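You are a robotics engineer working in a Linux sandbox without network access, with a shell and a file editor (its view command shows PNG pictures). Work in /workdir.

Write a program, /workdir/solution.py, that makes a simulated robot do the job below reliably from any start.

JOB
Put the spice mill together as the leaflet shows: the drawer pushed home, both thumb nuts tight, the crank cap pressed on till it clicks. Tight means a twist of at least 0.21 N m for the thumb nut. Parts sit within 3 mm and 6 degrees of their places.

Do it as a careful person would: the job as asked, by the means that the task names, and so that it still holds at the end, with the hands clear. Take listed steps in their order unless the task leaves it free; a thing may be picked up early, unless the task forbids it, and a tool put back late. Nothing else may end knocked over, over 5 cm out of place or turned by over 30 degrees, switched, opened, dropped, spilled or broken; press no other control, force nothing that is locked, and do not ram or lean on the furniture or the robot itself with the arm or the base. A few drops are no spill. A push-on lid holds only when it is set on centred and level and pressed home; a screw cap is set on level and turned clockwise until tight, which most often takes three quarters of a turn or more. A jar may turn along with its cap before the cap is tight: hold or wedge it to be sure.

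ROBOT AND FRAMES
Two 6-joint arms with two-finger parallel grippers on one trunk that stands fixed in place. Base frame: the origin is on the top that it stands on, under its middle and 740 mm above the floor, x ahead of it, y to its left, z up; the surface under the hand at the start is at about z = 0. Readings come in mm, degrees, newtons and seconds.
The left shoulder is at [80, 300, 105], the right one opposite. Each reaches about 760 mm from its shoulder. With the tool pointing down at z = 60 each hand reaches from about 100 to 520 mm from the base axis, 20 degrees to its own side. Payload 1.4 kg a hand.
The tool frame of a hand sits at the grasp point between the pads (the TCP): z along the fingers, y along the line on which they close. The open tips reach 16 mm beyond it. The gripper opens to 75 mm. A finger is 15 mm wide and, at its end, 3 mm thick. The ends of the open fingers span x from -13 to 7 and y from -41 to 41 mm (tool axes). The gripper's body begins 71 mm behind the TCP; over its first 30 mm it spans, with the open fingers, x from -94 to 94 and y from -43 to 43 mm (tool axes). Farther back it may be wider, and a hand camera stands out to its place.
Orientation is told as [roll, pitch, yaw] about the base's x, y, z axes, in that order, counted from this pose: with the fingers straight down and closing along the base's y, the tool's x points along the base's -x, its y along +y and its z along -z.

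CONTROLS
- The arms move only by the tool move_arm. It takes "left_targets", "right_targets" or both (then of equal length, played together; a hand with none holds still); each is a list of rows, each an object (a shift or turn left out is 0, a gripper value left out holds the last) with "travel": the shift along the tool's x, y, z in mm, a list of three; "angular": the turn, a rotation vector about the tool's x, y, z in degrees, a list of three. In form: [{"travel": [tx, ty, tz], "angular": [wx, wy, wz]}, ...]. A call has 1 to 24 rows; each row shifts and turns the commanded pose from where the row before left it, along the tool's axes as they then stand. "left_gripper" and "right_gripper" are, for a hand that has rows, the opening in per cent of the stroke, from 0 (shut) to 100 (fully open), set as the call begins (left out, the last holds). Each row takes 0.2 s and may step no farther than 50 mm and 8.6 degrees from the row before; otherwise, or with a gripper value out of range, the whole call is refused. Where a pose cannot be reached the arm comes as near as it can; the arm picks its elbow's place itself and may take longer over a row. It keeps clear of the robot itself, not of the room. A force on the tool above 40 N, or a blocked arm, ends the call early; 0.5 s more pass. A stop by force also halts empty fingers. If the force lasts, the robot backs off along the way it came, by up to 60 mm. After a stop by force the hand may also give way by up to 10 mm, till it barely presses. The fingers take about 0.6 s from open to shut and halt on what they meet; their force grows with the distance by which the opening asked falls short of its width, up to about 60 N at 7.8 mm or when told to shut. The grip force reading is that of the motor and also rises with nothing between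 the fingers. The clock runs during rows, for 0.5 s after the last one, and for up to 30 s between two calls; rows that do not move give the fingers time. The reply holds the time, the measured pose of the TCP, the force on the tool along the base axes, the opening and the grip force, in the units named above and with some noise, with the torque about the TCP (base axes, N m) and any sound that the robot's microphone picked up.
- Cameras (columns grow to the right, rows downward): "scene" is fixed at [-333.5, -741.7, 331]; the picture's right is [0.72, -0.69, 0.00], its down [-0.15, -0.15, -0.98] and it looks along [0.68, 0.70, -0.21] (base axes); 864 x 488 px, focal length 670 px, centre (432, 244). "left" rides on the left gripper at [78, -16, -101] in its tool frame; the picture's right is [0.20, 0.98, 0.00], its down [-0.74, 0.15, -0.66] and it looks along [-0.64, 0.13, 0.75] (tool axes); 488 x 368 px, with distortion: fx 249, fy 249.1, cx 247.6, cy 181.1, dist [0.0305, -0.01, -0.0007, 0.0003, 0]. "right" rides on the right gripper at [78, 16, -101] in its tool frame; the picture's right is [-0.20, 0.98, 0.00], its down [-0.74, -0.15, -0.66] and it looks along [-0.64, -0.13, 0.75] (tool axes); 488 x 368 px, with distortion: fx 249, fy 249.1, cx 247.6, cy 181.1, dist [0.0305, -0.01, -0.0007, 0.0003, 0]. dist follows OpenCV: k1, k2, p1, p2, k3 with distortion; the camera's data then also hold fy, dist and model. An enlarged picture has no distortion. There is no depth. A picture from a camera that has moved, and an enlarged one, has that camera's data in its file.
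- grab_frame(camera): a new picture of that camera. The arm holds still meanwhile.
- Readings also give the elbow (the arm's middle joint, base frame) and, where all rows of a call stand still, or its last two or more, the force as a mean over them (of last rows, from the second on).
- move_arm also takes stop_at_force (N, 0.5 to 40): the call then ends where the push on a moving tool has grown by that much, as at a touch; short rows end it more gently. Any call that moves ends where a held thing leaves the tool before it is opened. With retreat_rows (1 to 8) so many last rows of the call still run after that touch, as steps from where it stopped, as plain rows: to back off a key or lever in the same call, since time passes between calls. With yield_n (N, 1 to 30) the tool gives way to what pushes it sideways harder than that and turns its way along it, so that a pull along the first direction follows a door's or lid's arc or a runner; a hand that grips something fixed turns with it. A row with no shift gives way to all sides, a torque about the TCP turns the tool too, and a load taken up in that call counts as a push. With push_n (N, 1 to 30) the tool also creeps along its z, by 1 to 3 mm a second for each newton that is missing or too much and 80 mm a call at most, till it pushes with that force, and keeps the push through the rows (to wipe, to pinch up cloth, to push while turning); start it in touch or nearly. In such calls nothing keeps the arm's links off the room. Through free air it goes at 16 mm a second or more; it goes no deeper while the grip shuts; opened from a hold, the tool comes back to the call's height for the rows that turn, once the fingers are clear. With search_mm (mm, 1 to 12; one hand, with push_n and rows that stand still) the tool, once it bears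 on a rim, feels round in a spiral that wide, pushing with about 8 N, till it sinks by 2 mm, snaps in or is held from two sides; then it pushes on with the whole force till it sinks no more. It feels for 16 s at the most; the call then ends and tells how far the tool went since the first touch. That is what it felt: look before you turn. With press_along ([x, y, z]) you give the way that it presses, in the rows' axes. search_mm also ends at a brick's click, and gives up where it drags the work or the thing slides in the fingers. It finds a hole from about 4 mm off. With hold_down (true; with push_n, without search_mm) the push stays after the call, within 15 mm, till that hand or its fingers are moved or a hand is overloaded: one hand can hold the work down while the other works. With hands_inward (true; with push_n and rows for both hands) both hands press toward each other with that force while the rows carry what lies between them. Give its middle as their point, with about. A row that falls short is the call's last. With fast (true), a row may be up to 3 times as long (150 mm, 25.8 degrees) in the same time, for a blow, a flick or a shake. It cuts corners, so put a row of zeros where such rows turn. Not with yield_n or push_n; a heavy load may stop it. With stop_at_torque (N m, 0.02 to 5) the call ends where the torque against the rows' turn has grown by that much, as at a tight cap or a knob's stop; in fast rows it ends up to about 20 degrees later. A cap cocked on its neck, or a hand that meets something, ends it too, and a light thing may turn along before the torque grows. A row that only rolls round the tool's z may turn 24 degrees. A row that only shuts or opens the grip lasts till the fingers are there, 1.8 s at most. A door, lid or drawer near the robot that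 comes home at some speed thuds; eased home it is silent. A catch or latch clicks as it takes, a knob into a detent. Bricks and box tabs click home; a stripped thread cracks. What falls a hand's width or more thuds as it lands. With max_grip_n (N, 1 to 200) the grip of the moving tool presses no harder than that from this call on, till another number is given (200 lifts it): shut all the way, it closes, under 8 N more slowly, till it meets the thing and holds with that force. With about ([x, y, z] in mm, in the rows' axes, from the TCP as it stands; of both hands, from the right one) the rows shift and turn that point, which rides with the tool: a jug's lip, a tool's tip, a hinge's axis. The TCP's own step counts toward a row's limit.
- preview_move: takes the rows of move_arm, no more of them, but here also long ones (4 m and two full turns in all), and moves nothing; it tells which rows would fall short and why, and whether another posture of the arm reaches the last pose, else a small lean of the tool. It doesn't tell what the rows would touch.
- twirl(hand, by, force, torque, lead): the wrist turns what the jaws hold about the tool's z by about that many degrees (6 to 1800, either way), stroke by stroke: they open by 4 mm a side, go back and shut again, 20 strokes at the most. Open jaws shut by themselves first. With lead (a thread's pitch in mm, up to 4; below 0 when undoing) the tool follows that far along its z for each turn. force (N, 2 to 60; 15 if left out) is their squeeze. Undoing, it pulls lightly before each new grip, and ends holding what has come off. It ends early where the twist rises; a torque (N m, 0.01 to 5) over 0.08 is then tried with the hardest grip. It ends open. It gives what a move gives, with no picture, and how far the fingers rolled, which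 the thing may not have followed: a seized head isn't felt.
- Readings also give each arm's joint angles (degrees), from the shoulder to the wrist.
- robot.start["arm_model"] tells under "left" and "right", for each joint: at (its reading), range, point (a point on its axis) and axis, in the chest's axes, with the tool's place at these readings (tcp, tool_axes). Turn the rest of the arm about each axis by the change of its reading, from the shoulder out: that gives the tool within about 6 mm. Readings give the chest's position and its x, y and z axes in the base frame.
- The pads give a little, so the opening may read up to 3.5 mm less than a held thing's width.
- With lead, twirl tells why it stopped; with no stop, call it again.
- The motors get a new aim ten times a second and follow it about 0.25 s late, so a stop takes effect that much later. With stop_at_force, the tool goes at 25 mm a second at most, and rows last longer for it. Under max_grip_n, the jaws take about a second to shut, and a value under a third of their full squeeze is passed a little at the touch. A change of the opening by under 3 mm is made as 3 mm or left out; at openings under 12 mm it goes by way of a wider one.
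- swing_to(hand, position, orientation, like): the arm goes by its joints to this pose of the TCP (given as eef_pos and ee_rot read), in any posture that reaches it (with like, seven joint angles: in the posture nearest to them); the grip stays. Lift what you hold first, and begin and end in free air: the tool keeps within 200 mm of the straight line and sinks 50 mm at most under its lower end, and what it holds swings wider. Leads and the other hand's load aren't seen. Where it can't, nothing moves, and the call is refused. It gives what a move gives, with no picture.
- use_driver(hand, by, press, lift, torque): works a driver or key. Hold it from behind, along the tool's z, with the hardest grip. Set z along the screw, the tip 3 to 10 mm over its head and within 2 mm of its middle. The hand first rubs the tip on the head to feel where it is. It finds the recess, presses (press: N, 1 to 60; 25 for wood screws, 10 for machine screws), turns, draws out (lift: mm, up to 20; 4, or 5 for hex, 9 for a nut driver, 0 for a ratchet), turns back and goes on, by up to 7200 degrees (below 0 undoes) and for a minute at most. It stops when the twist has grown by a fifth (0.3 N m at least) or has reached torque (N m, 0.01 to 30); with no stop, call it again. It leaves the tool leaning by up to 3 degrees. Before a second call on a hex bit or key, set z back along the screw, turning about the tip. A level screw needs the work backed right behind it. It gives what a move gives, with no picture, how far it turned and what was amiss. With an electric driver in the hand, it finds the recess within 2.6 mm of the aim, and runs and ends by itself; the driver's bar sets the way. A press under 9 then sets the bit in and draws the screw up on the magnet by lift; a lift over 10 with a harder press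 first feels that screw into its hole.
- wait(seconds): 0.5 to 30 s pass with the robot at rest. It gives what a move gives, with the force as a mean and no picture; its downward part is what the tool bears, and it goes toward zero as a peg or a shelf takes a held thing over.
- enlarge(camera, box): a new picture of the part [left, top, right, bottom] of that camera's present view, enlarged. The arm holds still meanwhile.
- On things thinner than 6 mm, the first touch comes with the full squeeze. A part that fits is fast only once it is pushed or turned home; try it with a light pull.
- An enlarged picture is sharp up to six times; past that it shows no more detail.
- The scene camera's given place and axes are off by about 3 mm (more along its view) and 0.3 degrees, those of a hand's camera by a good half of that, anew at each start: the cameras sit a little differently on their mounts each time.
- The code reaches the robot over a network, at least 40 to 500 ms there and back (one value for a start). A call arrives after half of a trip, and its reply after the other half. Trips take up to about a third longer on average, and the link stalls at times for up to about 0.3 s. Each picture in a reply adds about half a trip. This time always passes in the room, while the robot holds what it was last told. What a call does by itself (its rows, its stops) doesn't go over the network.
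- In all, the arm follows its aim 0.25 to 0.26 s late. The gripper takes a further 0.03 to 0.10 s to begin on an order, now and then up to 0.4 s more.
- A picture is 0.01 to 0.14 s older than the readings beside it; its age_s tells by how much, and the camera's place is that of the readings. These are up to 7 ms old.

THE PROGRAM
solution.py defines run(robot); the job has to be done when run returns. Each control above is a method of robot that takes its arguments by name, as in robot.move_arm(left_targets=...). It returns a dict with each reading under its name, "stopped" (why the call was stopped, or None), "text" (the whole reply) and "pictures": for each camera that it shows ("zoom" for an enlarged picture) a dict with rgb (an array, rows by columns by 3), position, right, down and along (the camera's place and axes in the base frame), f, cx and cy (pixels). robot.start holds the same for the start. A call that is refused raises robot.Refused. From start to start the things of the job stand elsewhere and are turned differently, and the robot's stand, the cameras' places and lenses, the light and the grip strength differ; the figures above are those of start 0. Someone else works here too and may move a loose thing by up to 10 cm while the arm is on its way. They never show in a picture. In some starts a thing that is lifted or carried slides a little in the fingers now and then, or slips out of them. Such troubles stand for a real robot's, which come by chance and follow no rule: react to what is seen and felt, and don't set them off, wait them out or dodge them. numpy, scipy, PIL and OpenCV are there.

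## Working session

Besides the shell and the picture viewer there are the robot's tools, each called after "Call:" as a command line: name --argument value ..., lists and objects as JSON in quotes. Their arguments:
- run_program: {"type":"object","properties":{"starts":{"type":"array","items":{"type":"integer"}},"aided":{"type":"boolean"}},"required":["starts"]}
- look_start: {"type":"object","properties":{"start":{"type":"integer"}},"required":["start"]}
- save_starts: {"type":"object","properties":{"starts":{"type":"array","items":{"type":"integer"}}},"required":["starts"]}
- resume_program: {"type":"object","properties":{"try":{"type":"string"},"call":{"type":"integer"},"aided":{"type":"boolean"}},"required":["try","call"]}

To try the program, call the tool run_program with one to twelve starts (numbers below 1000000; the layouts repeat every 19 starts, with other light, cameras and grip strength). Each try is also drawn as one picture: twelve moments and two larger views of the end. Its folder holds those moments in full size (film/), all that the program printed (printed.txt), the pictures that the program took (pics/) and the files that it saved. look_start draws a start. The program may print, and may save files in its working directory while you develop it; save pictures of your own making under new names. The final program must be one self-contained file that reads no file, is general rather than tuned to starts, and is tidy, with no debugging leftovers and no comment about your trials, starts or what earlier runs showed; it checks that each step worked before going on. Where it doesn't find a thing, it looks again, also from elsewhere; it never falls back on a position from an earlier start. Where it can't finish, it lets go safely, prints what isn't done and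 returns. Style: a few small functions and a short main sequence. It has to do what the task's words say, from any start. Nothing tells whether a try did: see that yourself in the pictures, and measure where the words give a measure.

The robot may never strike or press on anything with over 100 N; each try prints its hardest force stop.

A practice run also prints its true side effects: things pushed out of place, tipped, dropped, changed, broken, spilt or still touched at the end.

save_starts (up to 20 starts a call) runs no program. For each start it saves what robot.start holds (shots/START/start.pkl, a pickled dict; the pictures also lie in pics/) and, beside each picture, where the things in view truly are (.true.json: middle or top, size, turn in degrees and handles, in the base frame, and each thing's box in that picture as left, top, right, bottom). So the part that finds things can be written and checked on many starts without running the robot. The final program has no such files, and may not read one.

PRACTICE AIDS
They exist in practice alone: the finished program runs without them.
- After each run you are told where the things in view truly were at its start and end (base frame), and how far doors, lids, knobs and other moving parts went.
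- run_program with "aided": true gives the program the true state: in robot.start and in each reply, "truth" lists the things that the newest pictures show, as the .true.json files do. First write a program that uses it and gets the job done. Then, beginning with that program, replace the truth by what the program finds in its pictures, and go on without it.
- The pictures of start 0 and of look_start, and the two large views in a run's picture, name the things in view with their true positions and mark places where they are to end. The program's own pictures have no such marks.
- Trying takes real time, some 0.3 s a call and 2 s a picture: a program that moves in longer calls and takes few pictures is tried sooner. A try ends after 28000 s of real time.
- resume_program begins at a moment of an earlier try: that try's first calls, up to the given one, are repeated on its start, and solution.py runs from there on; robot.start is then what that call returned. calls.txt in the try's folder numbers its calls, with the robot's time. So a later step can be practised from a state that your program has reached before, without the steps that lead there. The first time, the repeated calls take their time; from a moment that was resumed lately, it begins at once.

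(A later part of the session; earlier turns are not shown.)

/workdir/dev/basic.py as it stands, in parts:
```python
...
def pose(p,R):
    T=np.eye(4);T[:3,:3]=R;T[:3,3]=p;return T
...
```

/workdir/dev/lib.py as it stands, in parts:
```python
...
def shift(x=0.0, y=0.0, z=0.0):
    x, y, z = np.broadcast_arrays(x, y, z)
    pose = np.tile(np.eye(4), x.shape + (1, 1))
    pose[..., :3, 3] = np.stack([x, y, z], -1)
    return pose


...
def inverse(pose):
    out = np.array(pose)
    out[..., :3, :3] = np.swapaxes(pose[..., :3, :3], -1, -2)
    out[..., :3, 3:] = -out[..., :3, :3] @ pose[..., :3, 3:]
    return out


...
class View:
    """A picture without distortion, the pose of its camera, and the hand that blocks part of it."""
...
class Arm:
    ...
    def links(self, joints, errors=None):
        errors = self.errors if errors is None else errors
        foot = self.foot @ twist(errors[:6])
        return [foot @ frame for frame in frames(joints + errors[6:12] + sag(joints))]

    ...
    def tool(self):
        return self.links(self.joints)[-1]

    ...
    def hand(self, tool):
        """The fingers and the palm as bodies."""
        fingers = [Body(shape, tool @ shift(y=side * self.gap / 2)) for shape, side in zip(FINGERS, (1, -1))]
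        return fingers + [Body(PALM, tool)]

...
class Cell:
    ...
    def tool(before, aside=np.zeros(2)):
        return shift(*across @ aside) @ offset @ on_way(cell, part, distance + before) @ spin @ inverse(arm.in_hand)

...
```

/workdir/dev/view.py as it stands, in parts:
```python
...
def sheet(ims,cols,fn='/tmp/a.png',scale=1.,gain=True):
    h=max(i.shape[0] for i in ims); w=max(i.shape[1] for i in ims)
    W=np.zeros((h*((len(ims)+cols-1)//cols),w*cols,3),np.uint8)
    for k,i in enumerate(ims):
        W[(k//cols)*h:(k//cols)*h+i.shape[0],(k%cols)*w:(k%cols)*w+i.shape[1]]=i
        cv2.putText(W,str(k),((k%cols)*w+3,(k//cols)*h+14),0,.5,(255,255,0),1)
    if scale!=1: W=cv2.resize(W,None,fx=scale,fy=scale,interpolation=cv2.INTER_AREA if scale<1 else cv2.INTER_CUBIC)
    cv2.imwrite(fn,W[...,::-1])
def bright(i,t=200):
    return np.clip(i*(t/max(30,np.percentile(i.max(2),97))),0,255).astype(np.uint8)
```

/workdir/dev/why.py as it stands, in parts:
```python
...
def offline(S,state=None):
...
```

```bash
cd /workdir; cat src/70* src/80*
```

```text
# ---------------------------------------------------------------- planning

BACK, LIFT, SLACK, HOVER = shift(z=-45), shift(z=[22, 45]), 14.0, 18.0


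def rate(arm, stations, bodies, spare=0.0):
    """How comfortably the arm takes each candidate through the stations (tool poses, gaps); -inf if not."""
    room, margin = np.full((2, len(stations[0][0])), 99.0)
    for tools, _ in stations:
        margin = np.minimum(margin, leeway(arm.solve(tools)) - 2)
    for tools, gaps in stations:
        alive = np.minimum(room, margin) > spare
        room[alive] = np.minimum(room[alive], clearance(arm, arm.solve(tools[alive]), gaps[alive], bodies, enough=4))
    stretch = length(stations[0][0][:, :3, 3] - arm.foot[:3, 3]) / 150
    ratings = 3 * np.sqrt(abs(room - spare)) + margin.clip(0, 15) / 5 - stretch
    return np.where(np.minimum(room, margin) > spare, ratings, -np.inf)


def opened(widths):
    return np.minimum(widths + SLACK, STROKE)


def rate_picks(cell, arm, part, carry):
    """The rating and the best tool pose of each grasp, for taking the part through the motions of carry."""
    tools, widths = combine(part.pose, part.spins, part.grasps), np.tile(part.widths, len(part.spins))
    stations = [(tools, opened(widths) + 2), (tools, widths + 4), (tools @ shift(z=-20), opened(widths) + 4),
                (tools @ BACK, opened(widths) + 10)]
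    ratings = rate(arm, stations, cell.when_alone(arm))
    good = np.isfinite(ratings)
    carried = rate(arm, [(motion @ tools[good], widths[good] + 6) for motion in carry], cell.when_alone(arm, part))
    ratings[good] = np.minimum(ratings[good], carried)
    ratings, tools = ratings.reshape(len(part.spins), -1), tools.reshape(len(part.spins), -1, 4, 4)
    return ratings.max(0) + part.merits, tools[ratings.argmax(0), np.arange(len(part.grasps))]


def on_way(cell, part, distance):
    """The pose of the part so far before its seat."""
    return cell.mill.pose @ part.seat @ shift(*np.multiply.outer(part.way, distance))


def way_in(cell, part, drop):
    """Poses of the part from where its approach begins to where it is let go."""
    first = part.gates[0][0] + HOVER
    return on_way(cell, part, np.linspace(first, drop, int((first - drop) / 30) + 2))


def rate_placings(cell, arm, part, grasps, widths, spare=0.0):
    """The rating of each grasp for putting the part on, with the best spin of the part and the best drop."""
    drops, widths = np.arange(0, part.drop + 1, 12), np.tile(widths, len(part.spins))
    ratings = []
    for drop in drops:
        way = [combine(pose, part.spins, grasps) for pose in way_in(cell, part, drop)]
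        stations = [(way[-1], opened(widths) - 4), *((tools, widths) for tools in way), (way[-1] @ BACK, opened(widths) - 4)]
        ratings.append(rate(arm, stations, cell.when_alone(arm, part), spare) - drop / 8)
    ratings = np.reshape(ratings, (-1, len(grasps)))
    drop, spin = np.divmod(ratings.argmax(0), len(part.spins))
    return ratings.max(0), part.spins[spin], drops[drop]


# ---------------------------------------------------------------- handling

def refit(cell, views, part, spread, doubt, centre=None):
    """Fits a part in the views and gives the score."""
    others = cell.occluders(part)
    fit = Fit(views, [part], part.middle if centre is None else centre, spread, doubt, others)
    note("fit", part.name, fit.score, untwist(shift(*-part.middle) @ fit.motion @ shift(*part.middle)), views=views, part=part, fit=fit, others=others)
    part.pose = fit.motion @ part.pose
    return fit.score


def sight(cell, arm, part, spread, doubt):
    """Finds the part, within doubt mm of where it should be, in a close-up. Gives the score."""
    view = arm.picture(part.middle, 0.5 * part.shape.size + doubt + 6)
    reach = int(doubt * view.focal[0] / length(part.middle - view.eye))
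    slid = slide(view, [part], reach, cell.occluders(part))[1]
    note("slid", apply(slid, part.middle) - part.middle)
    part.pose = shift(*apply(slid, part.middle) - part.middle) @ part.pose
    return refit(cell, [view], part, spread, 1.5)


def check_hold(cell, arm):
    """Measures how the part lies in the hand."""
    score = sight(cell, arm, arm.load, (1.5, 3), 4)
    arm.in_hand = inverse(arm.tool) @ arm.load.pose
    return score


def take(cell, arm, part, tool, width):
    """Looks at the part from just behind the grasp and again between the open fingers, and pinches it."""
    grasp = inverse(part.pose) @ tool
    cell.travel(arm, arm.solve(tool @ BACK))
    arm.line(tool @ shift(z=-35), opening=opened(width), free=True)
    sight(cell, arm, part, (2.5, 1.5), 8)
    arm.line(part.pose @ grasp @ shift(z=-25), part.pose @ grasp, free=True)
    sight(cell, arm, part, (1.5, 1), 2)
    arm.reach(part.pose @ grasp, tries=4)
    note("at grasp", untwist(inverse(part.pose @ grasp) @ arm.tool), inverse(grasp)[:3, 3])
    arm.grip(width - 10)
    note("gripped", arm.gap, width, arm.reply[arm.name + "_finger_force"], untwist(inverse(part.pose @ grasp) @ arm.tool))
    if abs(arm.gap + 1.5 - width) > 4:
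        sight(cell, arm, part, (1.5, 1), 2)
        raise Trouble(f"the {part.name} is not between the fingers")
    arm.load, arm.in_hand = part, inverse(arm.tool) @ part.pose
    arm.in_hand[1, 3] = inverse(grasp)[1, 3]


def pick(cell, part):
    options = []
    for arm in cell.arms:
        ratings, tools = rate_picks(cell, arm, part, LIFT)
        good = np.isfinite(ratings)
        if good.any():
            ratings[good] += rate_placings(cell, arm, part, part.grasps[good], part.widths[good])[0]
            best = ratings.argmax()
            options.append((ratings[best], arm, tools[best], part.widths[best]))
    rating, arm, tool, width = max(options, key=lambda option: option[0])
    note("pick", part.name, arm.name, rating, tool[:3, 2], tool[2, 0])
    if not np.isfinite(rating):
        raise Trouble("no direct way")
    cell.park(cell.other(arm))
    take(cell, arm, part, tool, width)
    arm.line(LIFT[-1] @ arm.tool)
    check_hold(cell, arm)
    per = strain(arm.goal, apply(arm.in_hand, part.shape.middle), UP)
    note("weight", part.name, part.weight + per @ (arm.goal - arm.joints) / (per @ per), arm.goal - arm.joints)
    return arm


def nose(cell, part, distance):
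    """Where the leading end of the part is, so far before its seat."""
    return apply(on_way(cell, part, distance), part.shape.high * (part.way < 0))


def watch(cell, arm, target, tools):
    """Brings the other hand's camera to where it sees the target from the side, across this hand's view."""
    own = unit((arm.tool @ arm.mount)[:3, 3] - target)
    keep_off = [body for tool in tools for body in arm.bodies(arm.solve(tool))[2:]]
    cell.look_from(cell.other(arm), target, (150, 240), lambda way: -abs(way @ own) - abs(way[:, 2] - 0.3), keep_off=keep_off)


def mill_views(cell, target):
    """Views of the target from both hands, each set right by the mill, whose pose is brought up to date."""
    views = [arm.picture(target, 62) for arm in cell.arms]
    fixed = [cell.mill, *(part for part in cell.parts if part.placed and part.name in ("burr", "bridge", "pillar"))]
    others = cell.occluders(*fixed)
    fit = Fit(views, fixed, target, (2, 2, 0.01, 0.01, 0.01, 1), 3, others)
    note("mill", fit.score, untwist(shift(*-target) @ fit.motion @ shift(*target)))
    cell.move_mill(fit.motion)
    for view in views:
        fit = Fit([view], fixed, target, (1.0, 0.2), 2, others)
        note("anchor", fit.score, untwist(shift(*-target) @ fit.motion @ shift(*target)))
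        view.pose = inverse(fit.motion) @ view.pose
    return views


def line_up(cell, arm, distance, guide):
    """Measures the held part and its guide. Gives the guide's offset from where it belongs."""
    part = arm.load
    views = mill_views(cell, nose(cell, part, distance))
    refit(cell, views, part, (2, 2), 3)
    arm.in_hand = inverse(arm.tool) @ part.pose
    if guide is cell.mill:
        return np.eye(4)
    refit(cell, views, guide, (0.5, 1), 2, guide.pose[:3, 3])
    target = nose(cell, part, distance)
    return shift(*(apply(guide.pose, (0, 0, target[2] - guide.pose[2, 3])) - target)[:2])


def thread(cell, arm, spin, distance, guide):
    """Passes the held part over a guide: it lines up, if the guide is named, and hops about till it sinks."""
    part, offset, lead = arm.load, np.eye(4), arm.load.shape.high * (arm.load.way < 0)
    across = cell.mill.pose[:3, :3] @ swing(UP, part.way)[:3, :2]

    def tool(before, aside=np.zeros(2)):
        return shift(*across @ aside) @ offset @ on_way(cell, part, distance + before) @ spin @ inverse(arm.in_hand)

    def miss():
        return apply(inverse(offset @ on_way(cell, part, distance)) @ part.pose, lead) - lead

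    if miss() @ part.way < -2.5:
        return
    for hop in range(15):
        aside = 0.9 * np.sqrt(hop % 5 + hop // 5) * np.array([np.cos(2.4 * hop), np.sin(2.4 * hop)])
        if guide and hop % 5 == 0:
            arm.line(tool(6))
            offset = line_up(cell, arm, distance, guide)
            note("miss", miss(), offset[:2, 3], untwist(inverse(on_way(cell, part, 0) @ spin) @ part.pose)[3:])
            for _ in range(4):
                arm.line(tool(2.5), free=True)
                if length(np.cross(miss(), part.way)) < 0.8:
                    break
            note("lined", miss())
        arm.line(tool(2, aside), tool(-min(5.5, distance + 2), aside), step=2.5 if guide or hop else 6)
        note("hop", hop, distance, miss(), arm.reply[arm.name + "_force"])
        if miss() @ part.way < -2.5:
            return
    raise Trouble(f"the {part.name} does not go on")


def let_go(arm):
    arm.load = None
    arm.play([arm.joints] * 2, min(arm.gap + 11, STROKE))
    arm.line(arm.tool @ BACK, step=15)


def put_on(cell, arm):
    part = arm.load
    rating, spin, drop = (column[0] for column in rate_placings(cell, arm, part, inverse(arm.in_hand)[None], [arm.gap + 1.5], -1.5))
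    note("place", rating, drop)
    if not np.isfinite(rating):
        raise Trouble("cannot place")
    way = way_in(cell, part, drop) @ spin @ inverse(arm.in_hand)
    cell.travel(arm, arm.solve(way[0]))
    watch(cell, arm, nose(cell, part, max(distance for distance, name in part.gates if name)), [*way, way[-1] @ BACK])
    guides = {"mill": cell.mill, **{other.name: other for other in cell.parts}}
    for distance, name in part.gates:
        thread(cell, arm, spin, distance, guides.get(name))
    arm.line(on_way(cell, part, drop) @ spin @ inverse(arm.in_hand), step=6, push=-0.8 * part.way)
    note("seated", untwist(inverse(on_way(cell, part, 0) @ spin) @ part.pose), arm.reply[arm.name + "_force"])
    let_go(arm)
    part.pose = on_way(cell, part, drop * (part.way[2] == 0)) @ spin
    score = refit(cell, mill_views(cell, part.middle), part, (1.5, 1.5), 3)
    note("result", untwist(inverse(on_way(cell, part, 0) @ spin) @ part.pose))
    if score < 0.3:
        raise Trouble("not seen in place")
    if distance_to_go(cell, part) > 2 and part.name == "drawer":
        push_home(cell, part)
    part.placed, part.pose = True, on_way(cell, part, 0)


def distance_to_go(cell, part):
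    return (inverse(on_way(cell, part, 0)) @ part.pose)[:3, 3] @ part.way


def shove(cell, part, carry):
    """Pinches a part that is on the mill, takes it through the motions and lets it go."""
    options = [(*rate_picks(cell, arm, part, carry), arm) for arm in cell.arms]
    ratings, tools, arm = max(options, key=lambda option: option[0].max())
    note("shove", part.name, arm.name, ratings.max(), tools[ratings.argmax()][:3, 2])
    if not np.isfinite(ratings.max()):
        raise Trouble(f"no hand can get at the {part.name}")
    cell.park(cell.other(arm))
    take(cell, arm, part, tools[ratings.argmax()], part.widths[ratings.argmax()])
    arm.line(*carry @ arm.tool, step=8)
    note("shoved", untwist(inverse(on_way(cell, part, 0)) @ part.pose), arm.reply[arm.name + "_force"])
    let_go(arm)
    return arm


def push_home(cell, part):
    way = cell.mill.pose[:3, :3] @ part.way
    arm = shove(cell, part, shift(*np.outer(-way, np.linspace(0, distance_to_go(cell, part) + 2.5, 3)[1:])))
    sight(cell, arm, part, (2, 1), 4)
    note("result", untwist(inverse(on_way(cell, part, 0)) @ part.pose))
```

```bash
cd /workdir; cat dev/h.py dev/truth.py dev/t5.py dev/t10.py dev/t12.py dev/why.py dev/dbg.py dev/build.py dev/view.py /tmp/p.py /tmp/v.py
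```

```text
"practice harness"
import sys,time,types,pickle,os,glob,json
import numpy as np, cv2
import dbg, truth
class H:
    def __init__(s,G,robot):
        s.G=G; s.L=types.SimpleNamespace(**G); s.robot=dbg.Spy(robot); s.n=0; s.S=dbg.startno(); s.t0=time.time(); s.log=open('notes.txt','w'); s.base=0; s.quiet=()
        G['note']=s.note; A=G['Arm']; play=A.play; jl=open('joints.txt','w')
        def logged(a,path,*x,**k):
            d=np.sign(np.diff([a.joints,*path],axis=0)[-1].round(1)); play(a,path,*x,**k)
            print(s.base+s.robot.calls,a.name[0],a.load and a.load.name,''.join('-0+'[int(v)+1] for v in d),(a.goal-a.joints).round(2),a.reply[a.name+'_force'],a.reply[a.name+'_ft_torque'],file=jl,flush=True)
        A.play=logged
    def note(s,*a,views=None,part=None,fit=None,others=()):
        f=lambda x:(f'{x:.2f}' if isinstance(x,(float,np.floating)) else np.array2string(np.asarray(x,float),precision=1,suppress_small=True,separator=' ').replace('  ',' ') if isinstance(x,(np.ndarray,list,tuple)) else str(x))
        t=f'{s.base+s.robot.calls} '+' '.join(map(f,a))
        if views is not None:
            L=s.L; b=L.Body(part.shape,fit.motion@part.pose)
            dbg.sheet([dbg.up(v,dbg.overlay(L,v,[b],others=others,col=(0,255,255))) for v in views],len(views),f'fit{s.base+s.robot.calls:04d}_{part.name}.jpg')
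        print(t,file=s.log,flush=True)
    def save(s,cell,tag):
        st=dict(calls=s.base+s.robot.calls,mill=cell.mill.pose,boards=[b.pose for b in cell.boards],unseen=cell.unseen.pose,
          parts=[{k:v for k,v in vars(p).items() if k in('pose','placed','seat')} for p in cell.parts],
          arms=[{**{k:v for k,v in vars(a).items() if k not in('robot','load','reply')},'load':cell.parts.index(a.load) if a.load else None} for a in cell.arms])
        pickle.dump(st,open(f'state_{tag}.pkl','wb')); s.note('== saved',tag,f'cpu {time.process_time():.0f} real {time.time()-s.t0:.0f} clock',cell.arms[0].reply.get('clock'))
    def load(s,path):
        st=pickle.load(open(path,'rb')); L=s.L; s.base=st['calls']
        s.robot.start=dict(s.robot.start,pictures={n:a['lens'] for n,a in zip(('left','right'),st['arms'])})
        cell=L.Cell(s.robot); cell.mill.pose=cell.backdrop.pose=st['mill']; cell.unseen.pose=st['unseen']
        for b,p in zip(cell.boards,st['boards']): b.pose=p
        for p,d in zip(cell.parts,st['parts']): p.pose,p.placed=d['pose'],d['placed']
        for a,d in zip(cell.arms,st['arms']):
            vars(a).update(d); a.load=None if d['load'] is None else cell.parts[d['load']]
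        return cell
    def true(s,name):
        return [(np.round(t['centre'],1).tolist(),t['yaw'],t['tilt']) for t in s.robot.truth if name in t['name']]
    def truth_survey(s,cell):
        L=s.L; W=dbg.to_mine(L,cell)
        for arm,sg in zip(cell.arms,(1,-1)):
            for x in (220,450):
                try: cell.look_from(arm,np.array([x,cell.mill.pose[1,3]+sg*300,10.]),(200,380),lambda w:w[:,2]); arm.picture()
                except L.Trouble: pass
            cell.park(arm)
        pickle.dump(s.robot.truth,open(f'/workdir/dev/truth_{s.S%19}.pkl','wb'))
        truth.seed(L,cell,s.robot.truth,W); cell.unseen.pose=None
        s.note('missing',*[p.name for p in cell.parts if p.pose is None],'tilted',*[p.name for p in cell.parts if p.pose is not None and 5<p.t['tilt']<170])
import json,pickle,numpy as np
NAMES={'spice drawer':'drawer','brass bush':'bush','burr shaft':'shaft','ring burr':'burr','copper hopper':'hopper','black pillar':'pillar','bridge bar':'bridge','thumb nut':'nut','white spacer':'spacer','red grind ring':'ring','mill crank':'crank','red crank cap':'cap'}
def shots(s):
    th={}
    for c in ['scene','left','right']:
        for t in json.load(open(f'/workdir/shots/{s}/pics/000_{c}.true.json'))['things']:
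            if 'size' in t: th[(t['name'],tuple(t['centre']))]=t
    return list(th.values())
def pose_of(L,t,shape):
    n=NAMES.get(t['name']); yaw=t['yaw']+{'drawer':90,'burr':90,'bridge':90,'crank':90}.get(n,0)
    R=L.turn(L.Z,yaw)@L.turn(L.X,180 if t['tilt']>170 else 0)
    return L.shift(*t['centre'])@R@L.shift(*-shape.middle)
def seed(L,cell,truth,W=np.eye(4)):
    for t in truth:
        if 'board' in t['name']:
            cell.boards['parts' in t['name']].pose=W@L.shift(*t['centre'][:2])@L.turn(L.Z,t['yaw']+90)
        elif t['name'] in NAMES:
            free=[p for p in cell.parts if p.name==NAMES[t['name']] and p.pose is None]
            if free: free[0].pose=W@pose_of(L,t,free[0].shape); free[0].t=t
def run(robot):
    import sys,traceback; sys.path.insert(0,'/workdir/dev')
    import h
    H=h.H(globals(),robot)
    cell=Cell(H.robot); prepare(cell); H.truth_survey(cell); H.save(cell,'0')
    for i,part in enumerate(cell.parts[:8]):
        try:
            put_on(cell,pick(cell,part))
        except Trouble as e:
            note('TROUBLE',e); break
        H.save(cell,str(i+1))
def run(robot):
    import sys,traceback; sys.path.insert(0,'/workdir/dev')
    import h
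    H=h.H(globals(),robot); cell=H.load('/workdir/runs/023_start3/state_x.pkl')
    part=cell.parts[8]; arm=cell.arms[1]; arm.grip(40,max_grip_n=200); let_go(arm); part.pose=on_way(cell,part,6); cell.park(cell.arms[0])
    best=[]
    for a in cell.arms:
        tools=combine(part.pose,part.spins,part.grasps); w=np.full(len(tools),28.)
        r=rate(a,[(tools,w+16),(shift(z=-5.5)@tools,w+16),(tools@BACK,w+14)],cell.when_alone(a,part),1.5).reshape(24,-1)
        ok=np.isfinite(r); runs=np.cumprod([np.roll(ok,n,0) for n in range(24)],0).sum(0)
        score=runs+part.merits; k,g=np.unravel_index(score.argmax(),score.shape)
        note(a.name,runs[k,g],k,g,tools.reshape(24,-1,4,4)[k,g][:3,2],part.merits[g],runs.max()); best.append((score.max(),a,k,g,runs[k,g]))
    _,arm,k,g,n=max(best,key=lambda b:b[0]); span=(n-1)*15; spin=part.spins[k]; cell.park(cell.other(arm))
    take(cell,arm,part,part.pose@spin@part.grasps[g],28)
    part.pose=part.pose@spin; arm.in_hand=inverse(part.grasps[g]); P=part.pose; part.weight=0
    T=lambda z,a=0:shift(z=z)@P@turn(Z,-a)@inverse(arm.in_hand)
    rel=lambda:untwist(inverse(P)@arm.tool@arm.in_hand)
    def tell(tag,look=False):
        tq=arm.reply[arm.name+'_ft_torque'][2]*100
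        if look: arm.picture(part.middle,40)
        note(tag,rel()[[0,1,2,5]],arm.reply[arm.name+'_force'],tq,[[t[0][2],t[1]] for t in H.true('nut')+H.true('mill body') if t[0][2]>50] if look else '',arm.gap,arm.reply[arm.name+'_finger_force'],arm.reply['text'].split('chest axes')[-1][55:])
    z=0; done=0; saved=False
    while done<2350:
        slow=done+span>1740
        if slow and not saved: H.save(cell,'z'); pickle=__import__('pickle'); pickle.dump((P,g,span,z,done,arm.name),open('z.pkl','wb')); saved=True
        arm.grip(18)
        try:
            if slow:
                for a in range(5,span+1,5): arm.line(T(z,a)); tell(f'{done+a}',True)
            else:
                arm.line(*[T(z,a) for a in range(0,span+1,15)],step=24); tell(f'{done+span}',True)
        except Trouble as e:
            tell('stopped '+str(e),True); break
        done+=span; z=max(z-span/360,-5)
        arm.grip(44); arm.line(*[T(z,a) for a in range(span,-1,-15)],step=24)
        if done>2000: break
    arm.grip(44); let_go(arm); arm.picture()
def run(robot):
    import sys,traceback,pickle; sys.path.insert(0,'/workdir/dev')
    import h
    H=h.H(globals(),robot)
    cell=Cell(H.robot); prepare(cell); H.save(cell,'0'); shots=[]
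    last={}
    for name in ('grab_frame','enlarge'):
        def wrap(f):
            def g(**k):
                r=f(**k); last['p']=list(r['pictures'].values())[0]; return r
            return g
        setattr(H.robot,name,wrap(getattr(H.robot,name)))
    for arm,sg in zip(cell.arms,(1,-1)):
        cell.park(cell.other(arm))
        for k,(x,y) in enumerate([(60,-85),(60,85),(-130,85),(-130,-85),(-30,-60),(-30,60)]):
            target=apply(cell.mill.pose,(x,sg*(300+y),15))
            old=[s['way'] for s in shots if s['arm']==arm.name] if k>3 else []
            merit=lambda w:np.min([2*w[:,2]]+[1+angle_between(w,o)/60 for o in old],0)
            try: cell.look_from(arm,target,(290,380),merit)
            except Trouble as e: note('no view',arm.name,k); continue
            v=arm.picture(); whole=last['p']; arm.picture(target,130)
            shots.append(dict(arm=arm.name,k=k,target=target,way=unit(v.eye-target),joints=arm.joints,gap=arm.gap,whole=whole,zoom=last['p']))
            note(arm.name,k,shots[-1]['way'],length(v.eye-target))
    pickle.dump(dict(shots=shots,truth=H.robot.truth),open('survey.pkl','wb'))
    print(len(H.robot.truth),len(shots))
import sys,time,pickle; sys.path.insert(0,'/workdir/dev')
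from lib import *; import lib as L, truth, dbg
np.set_printoptions(linewidth=200)
def offline(S,state=None):
    class R: start=pickle.load(open(f'/workdir/shots/{S%19}/start.pkl','rb'))
    cell=Cell(R); cell.unseen.pose=None
    if state is None:
        cell.mill.pose=cell.backdrop.pose=shift(*dbg.MILLXY[S%19]); truth.seed(L,cell,truth.shots(S%19))
        for a in cell.arms: a.aim=a.goal=a.motors=a.rest; a.gap=0
    else:
        st=pickle.load(open(state,'rb')); cell.mill.pose=cell.backdrop.pose=st['mill']
        for b,p in zip(cell.boards,st['boards']): b.pose=p
        for p,d in zip(cell.parts,st['parts']): p.pose,p.placed=d['pose'],d['placed']
        for a,d in zip(cell.arms,st['arms']): vars(a).update(d); a.load=None if d['load'] is None else cell.parts[d['load']]
    return cell
def nm(b):
    if b is None: return 'self'
    return getattr(b,'name',None) or ([k for k,v in vars(L).items() if v is b.shape]+['otherarm'])[0]
def explain(arm,st,bodies):
    alive=np.all([leeway(arm.solve(t))>2 for t,_ in st],0); print(' ',arm.name,'ik',[int((leeway(arm.solve(t))>2).sum()) for t,_ in st],alive.sum(),'of',len(alive))
    for k,(t,g) in enumerate(st):
        bad={}
        for b in [None]+bodies:
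            r=clearance(arm,arm.solve(t[alive]),g[alive],[b] if b else [])
            if (r<=0).sum()>bad.get('self',0): bad[nm(b)]=int((r<=0).sum())
        alive[alive]=clearance(arm,arm.solve(t[alive]),g[alive],bodies)>0
        print('    ',k,bad,alive.sum())
    return alive
def why_place(cell,arm,p,sel=slice(None),drop=0):
    way=[combine(pose,p.spins,p.grasps[sel]) for pose in way_in(cell,p,drop)]; w=np.tile(p.widths[sel],len(p.spins))
    return explain(arm,[(way[-1],opened(w)-4),*((t,w) for t in way),(way[-1]@BACK,opened(w)-4)],cell.when_alone(arm,p))
def why_pick(cell,arm,p,sel=slice(None)):
    t=combine(p.pose,p.spins,p.grasps[sel]); w=np.tile(p.widths[sel],len(p.spins))
    return explain(arm,[(t,opened(w)+2),(t,w+4),(t@shift(z=-20),opened(w)+4),(t@BACK,opened(w)+10)],cell.when_alone(arm))
import numpy as np, cv2, pickle, time
from view import *
np.set_printoptions(precision=2,suppress=True,linewidth=170)
def overlay(L,view,bodies,scale=1,others=(),col=(255,0,255),im=None):
    if im is None:
        im=bright(view.rgb); im=cv2.resize(im,None,fx=scale,fy=scale,interpolation=cv2.INTER_CUBIC)
    for b in bodies:
        i=view.edges(b.shape,b.pose,[o for o in list(bodies)+list(others) if o is not b])
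        if len(i):
            for u in (view.project(L.apply(b.pose,b.shape.points[i]))+.5)*scale-.5: 
                x,y=int(round(u[0])),int(round(u[1]))
                if 0<=x<im.shape[1] and 0<=y<im.shape[0]: im[y,x]=col
    return im
def up(view,im):
    return np.ascontiguousarray(im[::-1,::-1]) if view.pose[2,1]>0 else im
def label(im,t):
    im=np.ascontiguousarray(im); cv2.putText(im,t,(3,im.shape[0]-6),0,.45,(255,255,0),1); return im
MILLXY={s:((337.5 if s<2 else 387.5),y) for s,y in enumerate([10,110,110,-40,10,110,10,10,-190,-190,-190,60,60,-90,-40,110,110,10,110])}
def startno():
    import os
    return int(os.getcwd().split('start')[-1].split('_')[0])
class Spy:
    "forwards calls, keeps the newest truth"
    def __init__(s,robot): s.r=robot; s.start=robot.start; s.Refused=robot.Refused; s.truth=[]; s.calls=0; s.texts=open('texts.txt','w'); s.take(robot.start)
    def take(s,rep):
        new=[t for t in rep.get('truth',[]) if 'size' in t]
        for t in new:
            same=[o for o in s.truth if o['name']==t['name']]
            two=t['name'] in('thumb nut','black pillar')
            if same and (not two or len(same)==2 or min(np.linalg.norm(np.subtract(o['centre'],t['centre'])) for o in same)<5):
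                s.truth.remove(min(same,key=lambda o:np.linalg.norm(np.subtract(o['centre'],t['centre']))))
            s.truth.append(t)
    def __getattr__(s,n):
        f=getattr(s.r,n)
        def g(**k):
            r=f(**k); s.calls+=1; s.take(r); s.texts.write(f'{s.calls} {n} '+str({a:b for a,b in k.items() if 'targets' not in a})+' '+r['text'].replace('\n',' | ')+'\n'); s.texts.flush(); return r
        return g
def to_mine(L,cell):
    x,y=MILLXY[startno()%19]
    return cell.mill.pose@L.inverse(L.shift(x,y))
import glob,sys
src=''.join(open(f).read() for f in sorted(glob.glob('/workdir/src/*.py')))
open('/workdir/dev/lib.py','w').write(src)
if len(sys.argv)>1:
    extra='' if sys.argv[1]=='final' else '\n\n'+open(sys.argv[1]).read()
    open('/workdir/solution.py','w').write(src+extra)
print(src.count('\n'),'lines')
import numpy as np, cv2
def sheet(ims,cols,fn='/tmp/a.png',scale=1.,gain=True):
    h=max(i.shape[0] for i in ims); w=max(i.shape[1] for i in ims)
    W=np.zeros((h*((len(ims)+cols-1)//cols),w*cols,3),np.uint8)
    for k,i in enumerate(ims):
        W[(k//cols)*h:(k//cols)*h+i.shape[0],(k%cols)*w:(k%cols)*w+i.shape[1]]=i
        cv2.putText(W,str(k),((k%cols)*w+3,(k//cols)*h+14),0,.5,(255,255,0),1)
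    if scale!=1: W=cv2.resize(W,None,fx=scale,fy=scale,interpolation=cv2.INTER_AREA if scale<1 else cv2.INTER_CUBIC)
    cv2.imwrite(fn,W[...,::-1])
def bright(i,t=200):
    return np.clip(i*(t/max(30,np.percentile(i.max(2),97))),0,255).astype(np.uint8)
import sys; sys.path.insert(0,'/workdir/dev')
from why import *
names=sys.argv[1].split(',')
for s in map(int,sys.argv[2:]):
    cell=offline(s); print('start',s,dbg.MILLXY[s])
    for p in cell.parts:
        t0=time.process_time(); txt=''
        if p.name in names:
          for arm in cell.arms:
            known=p.pose is not None and not 5<p.t['tilt']<170
            pk=rate_picks(cell,arm,p,LIFT)[0] if known else np.full(len(p.grasps),-np.inf)
            pl,_,dr=rate_placings(cell,arm,p,p.grasps,p.widths)
            tot=pk+pl; g=tot.argmax(); G=p.grasps[g]
            txt+=f' | {arm.name[0]} {np.isfinite(pk).sum() if known else -1} {np.isfinite(pl).sum()} {np.isfinite(tot).sum()}'
            if np.isfinite(tot[g]): txt+=f' [{pk[g]:.1f} {pl[g]:.1f} w{p.widths[g]} {angle_between(G[:3,2],-UP):.0f}{"dn" if G[2,0]<0 else "up"} drop {dr[g]}]'
            if p.name=='drawer':
                P=p.pose; p.pose=on_way(cell,p,48); txt+=f' push {rate_picks(cell,arm,p,shift([25,50]))[0].max():.1f}'; p.pose=P
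          print(f' {p.name} {time.process_time()-t0:.1f}s',txt)
        p.pose=cell.mill.pose@p.seat
import sys,glob,cv2,json; sys.path.insert(0,'/workdir/dev')
from view import *
fs=[f for a in sys.argv[2:] for f in sorted(glob.glob(a))]; ims=[]
for f in fs:
    i=bright(cv2.imread(f)[...,::-1].copy()); j=json.load(open(f[:-4]+'.json'))
    if j['down'][2]>0: i=np.ascontiguousarray(i[::-1,::-1])
    cv2.putText(i,f.split('/')[-1],(20,14),0,.5,(255,255,0),1); ims.append(i)
sheet(ims,int(sys.argv[1]))
```

View /workdir/start0/pics/000_scene.png

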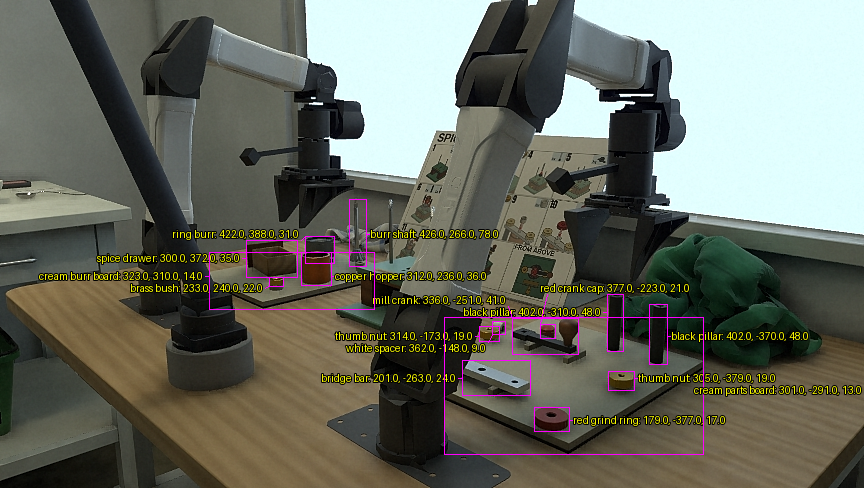

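```bash
cd /workdir; cat > dev/sv.py <<'E'
import sys,pickle,glob; sys.path.insert(0,'/workdir/dev')
from why import *
from view import *
RUNS={int(d.split('start')[1]):d for d in sorted(glob.glob('/workdir/runs/03[1-9]_start*')) if glob.glob(d+'/survey.pkl')}
def load(S):
    cell=offline(S,RUNS[S]+'/state_0.pkl'); D=pickle.load(open(RUNS[S]+'/survey.pkl','rb'))
    shots=[]
    for s in D['shots']:
        arm=cell.arms[s['arm']=='right']; arm.gap=s['gap']; tool=arm.links(s['joints'])[-1]
        shots.append(dict(s,arm=arm,whole=View(s['whole'],tool@arm.mount,arm.hand(tool)),zoom=View(s['zoom'],tool@arm.mount,arm.hand(tool))))
    W=cell.mill.pose@inverse(shift(*dbg.MILLXY[S%19]))
    return cell,shots,D['truth'],W
if __name__=='__main__':
    cell,shots,T,W=load(int(sys.argv[1]))
    sheet([dbg.up(s[sys.argv[2]],bright(s[sys.argv[2]].rgb)) for s in shots],4)
    for t in T: print(t['name'],np.round(t['centre']),t['yaw'],t['tilt'])
E
python3 dev/build.py; python3 dev/sv.py 2 zoom
```

```text
1184 lines
mill leaflet [647.  90. 133.] -90.0 0
brass bush [215. 304.   9.] -180.0 0
spice drawer [259. 404.  35.] 86.0 0
burr shaft [374. 403.  78.] -46.0 0
ring burr [409. 537.  30.] 130.0 12
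copper hopper [403. 278.  33.] 9.0 27
black pillar [ 470. -186.   48.] -89.0 0
black pillar [ 471. -246.   48.] -89.0 0
bridge bar [ 269. -139.   24.] -89.0 0
white spacer [ 478. -283.   19.] 52.0 0
red grind ring [ 220. -182.   14.] 155.0 39
mill crank [ 404. -127.   41.] -89.0 0
thumb nut [ 343. -205.   19.] 77.0 0
thumb nut [ 407. -262.   19.] 121.0 0
red crank cap [ 386. -203.   21.] -121.0 0
cream burr board [373. 410.  14.] -90.0 0
cream parts board [ 370. -167.   13.] -89.0 0
mill body [371. 110.  87.] -90.0 0
```

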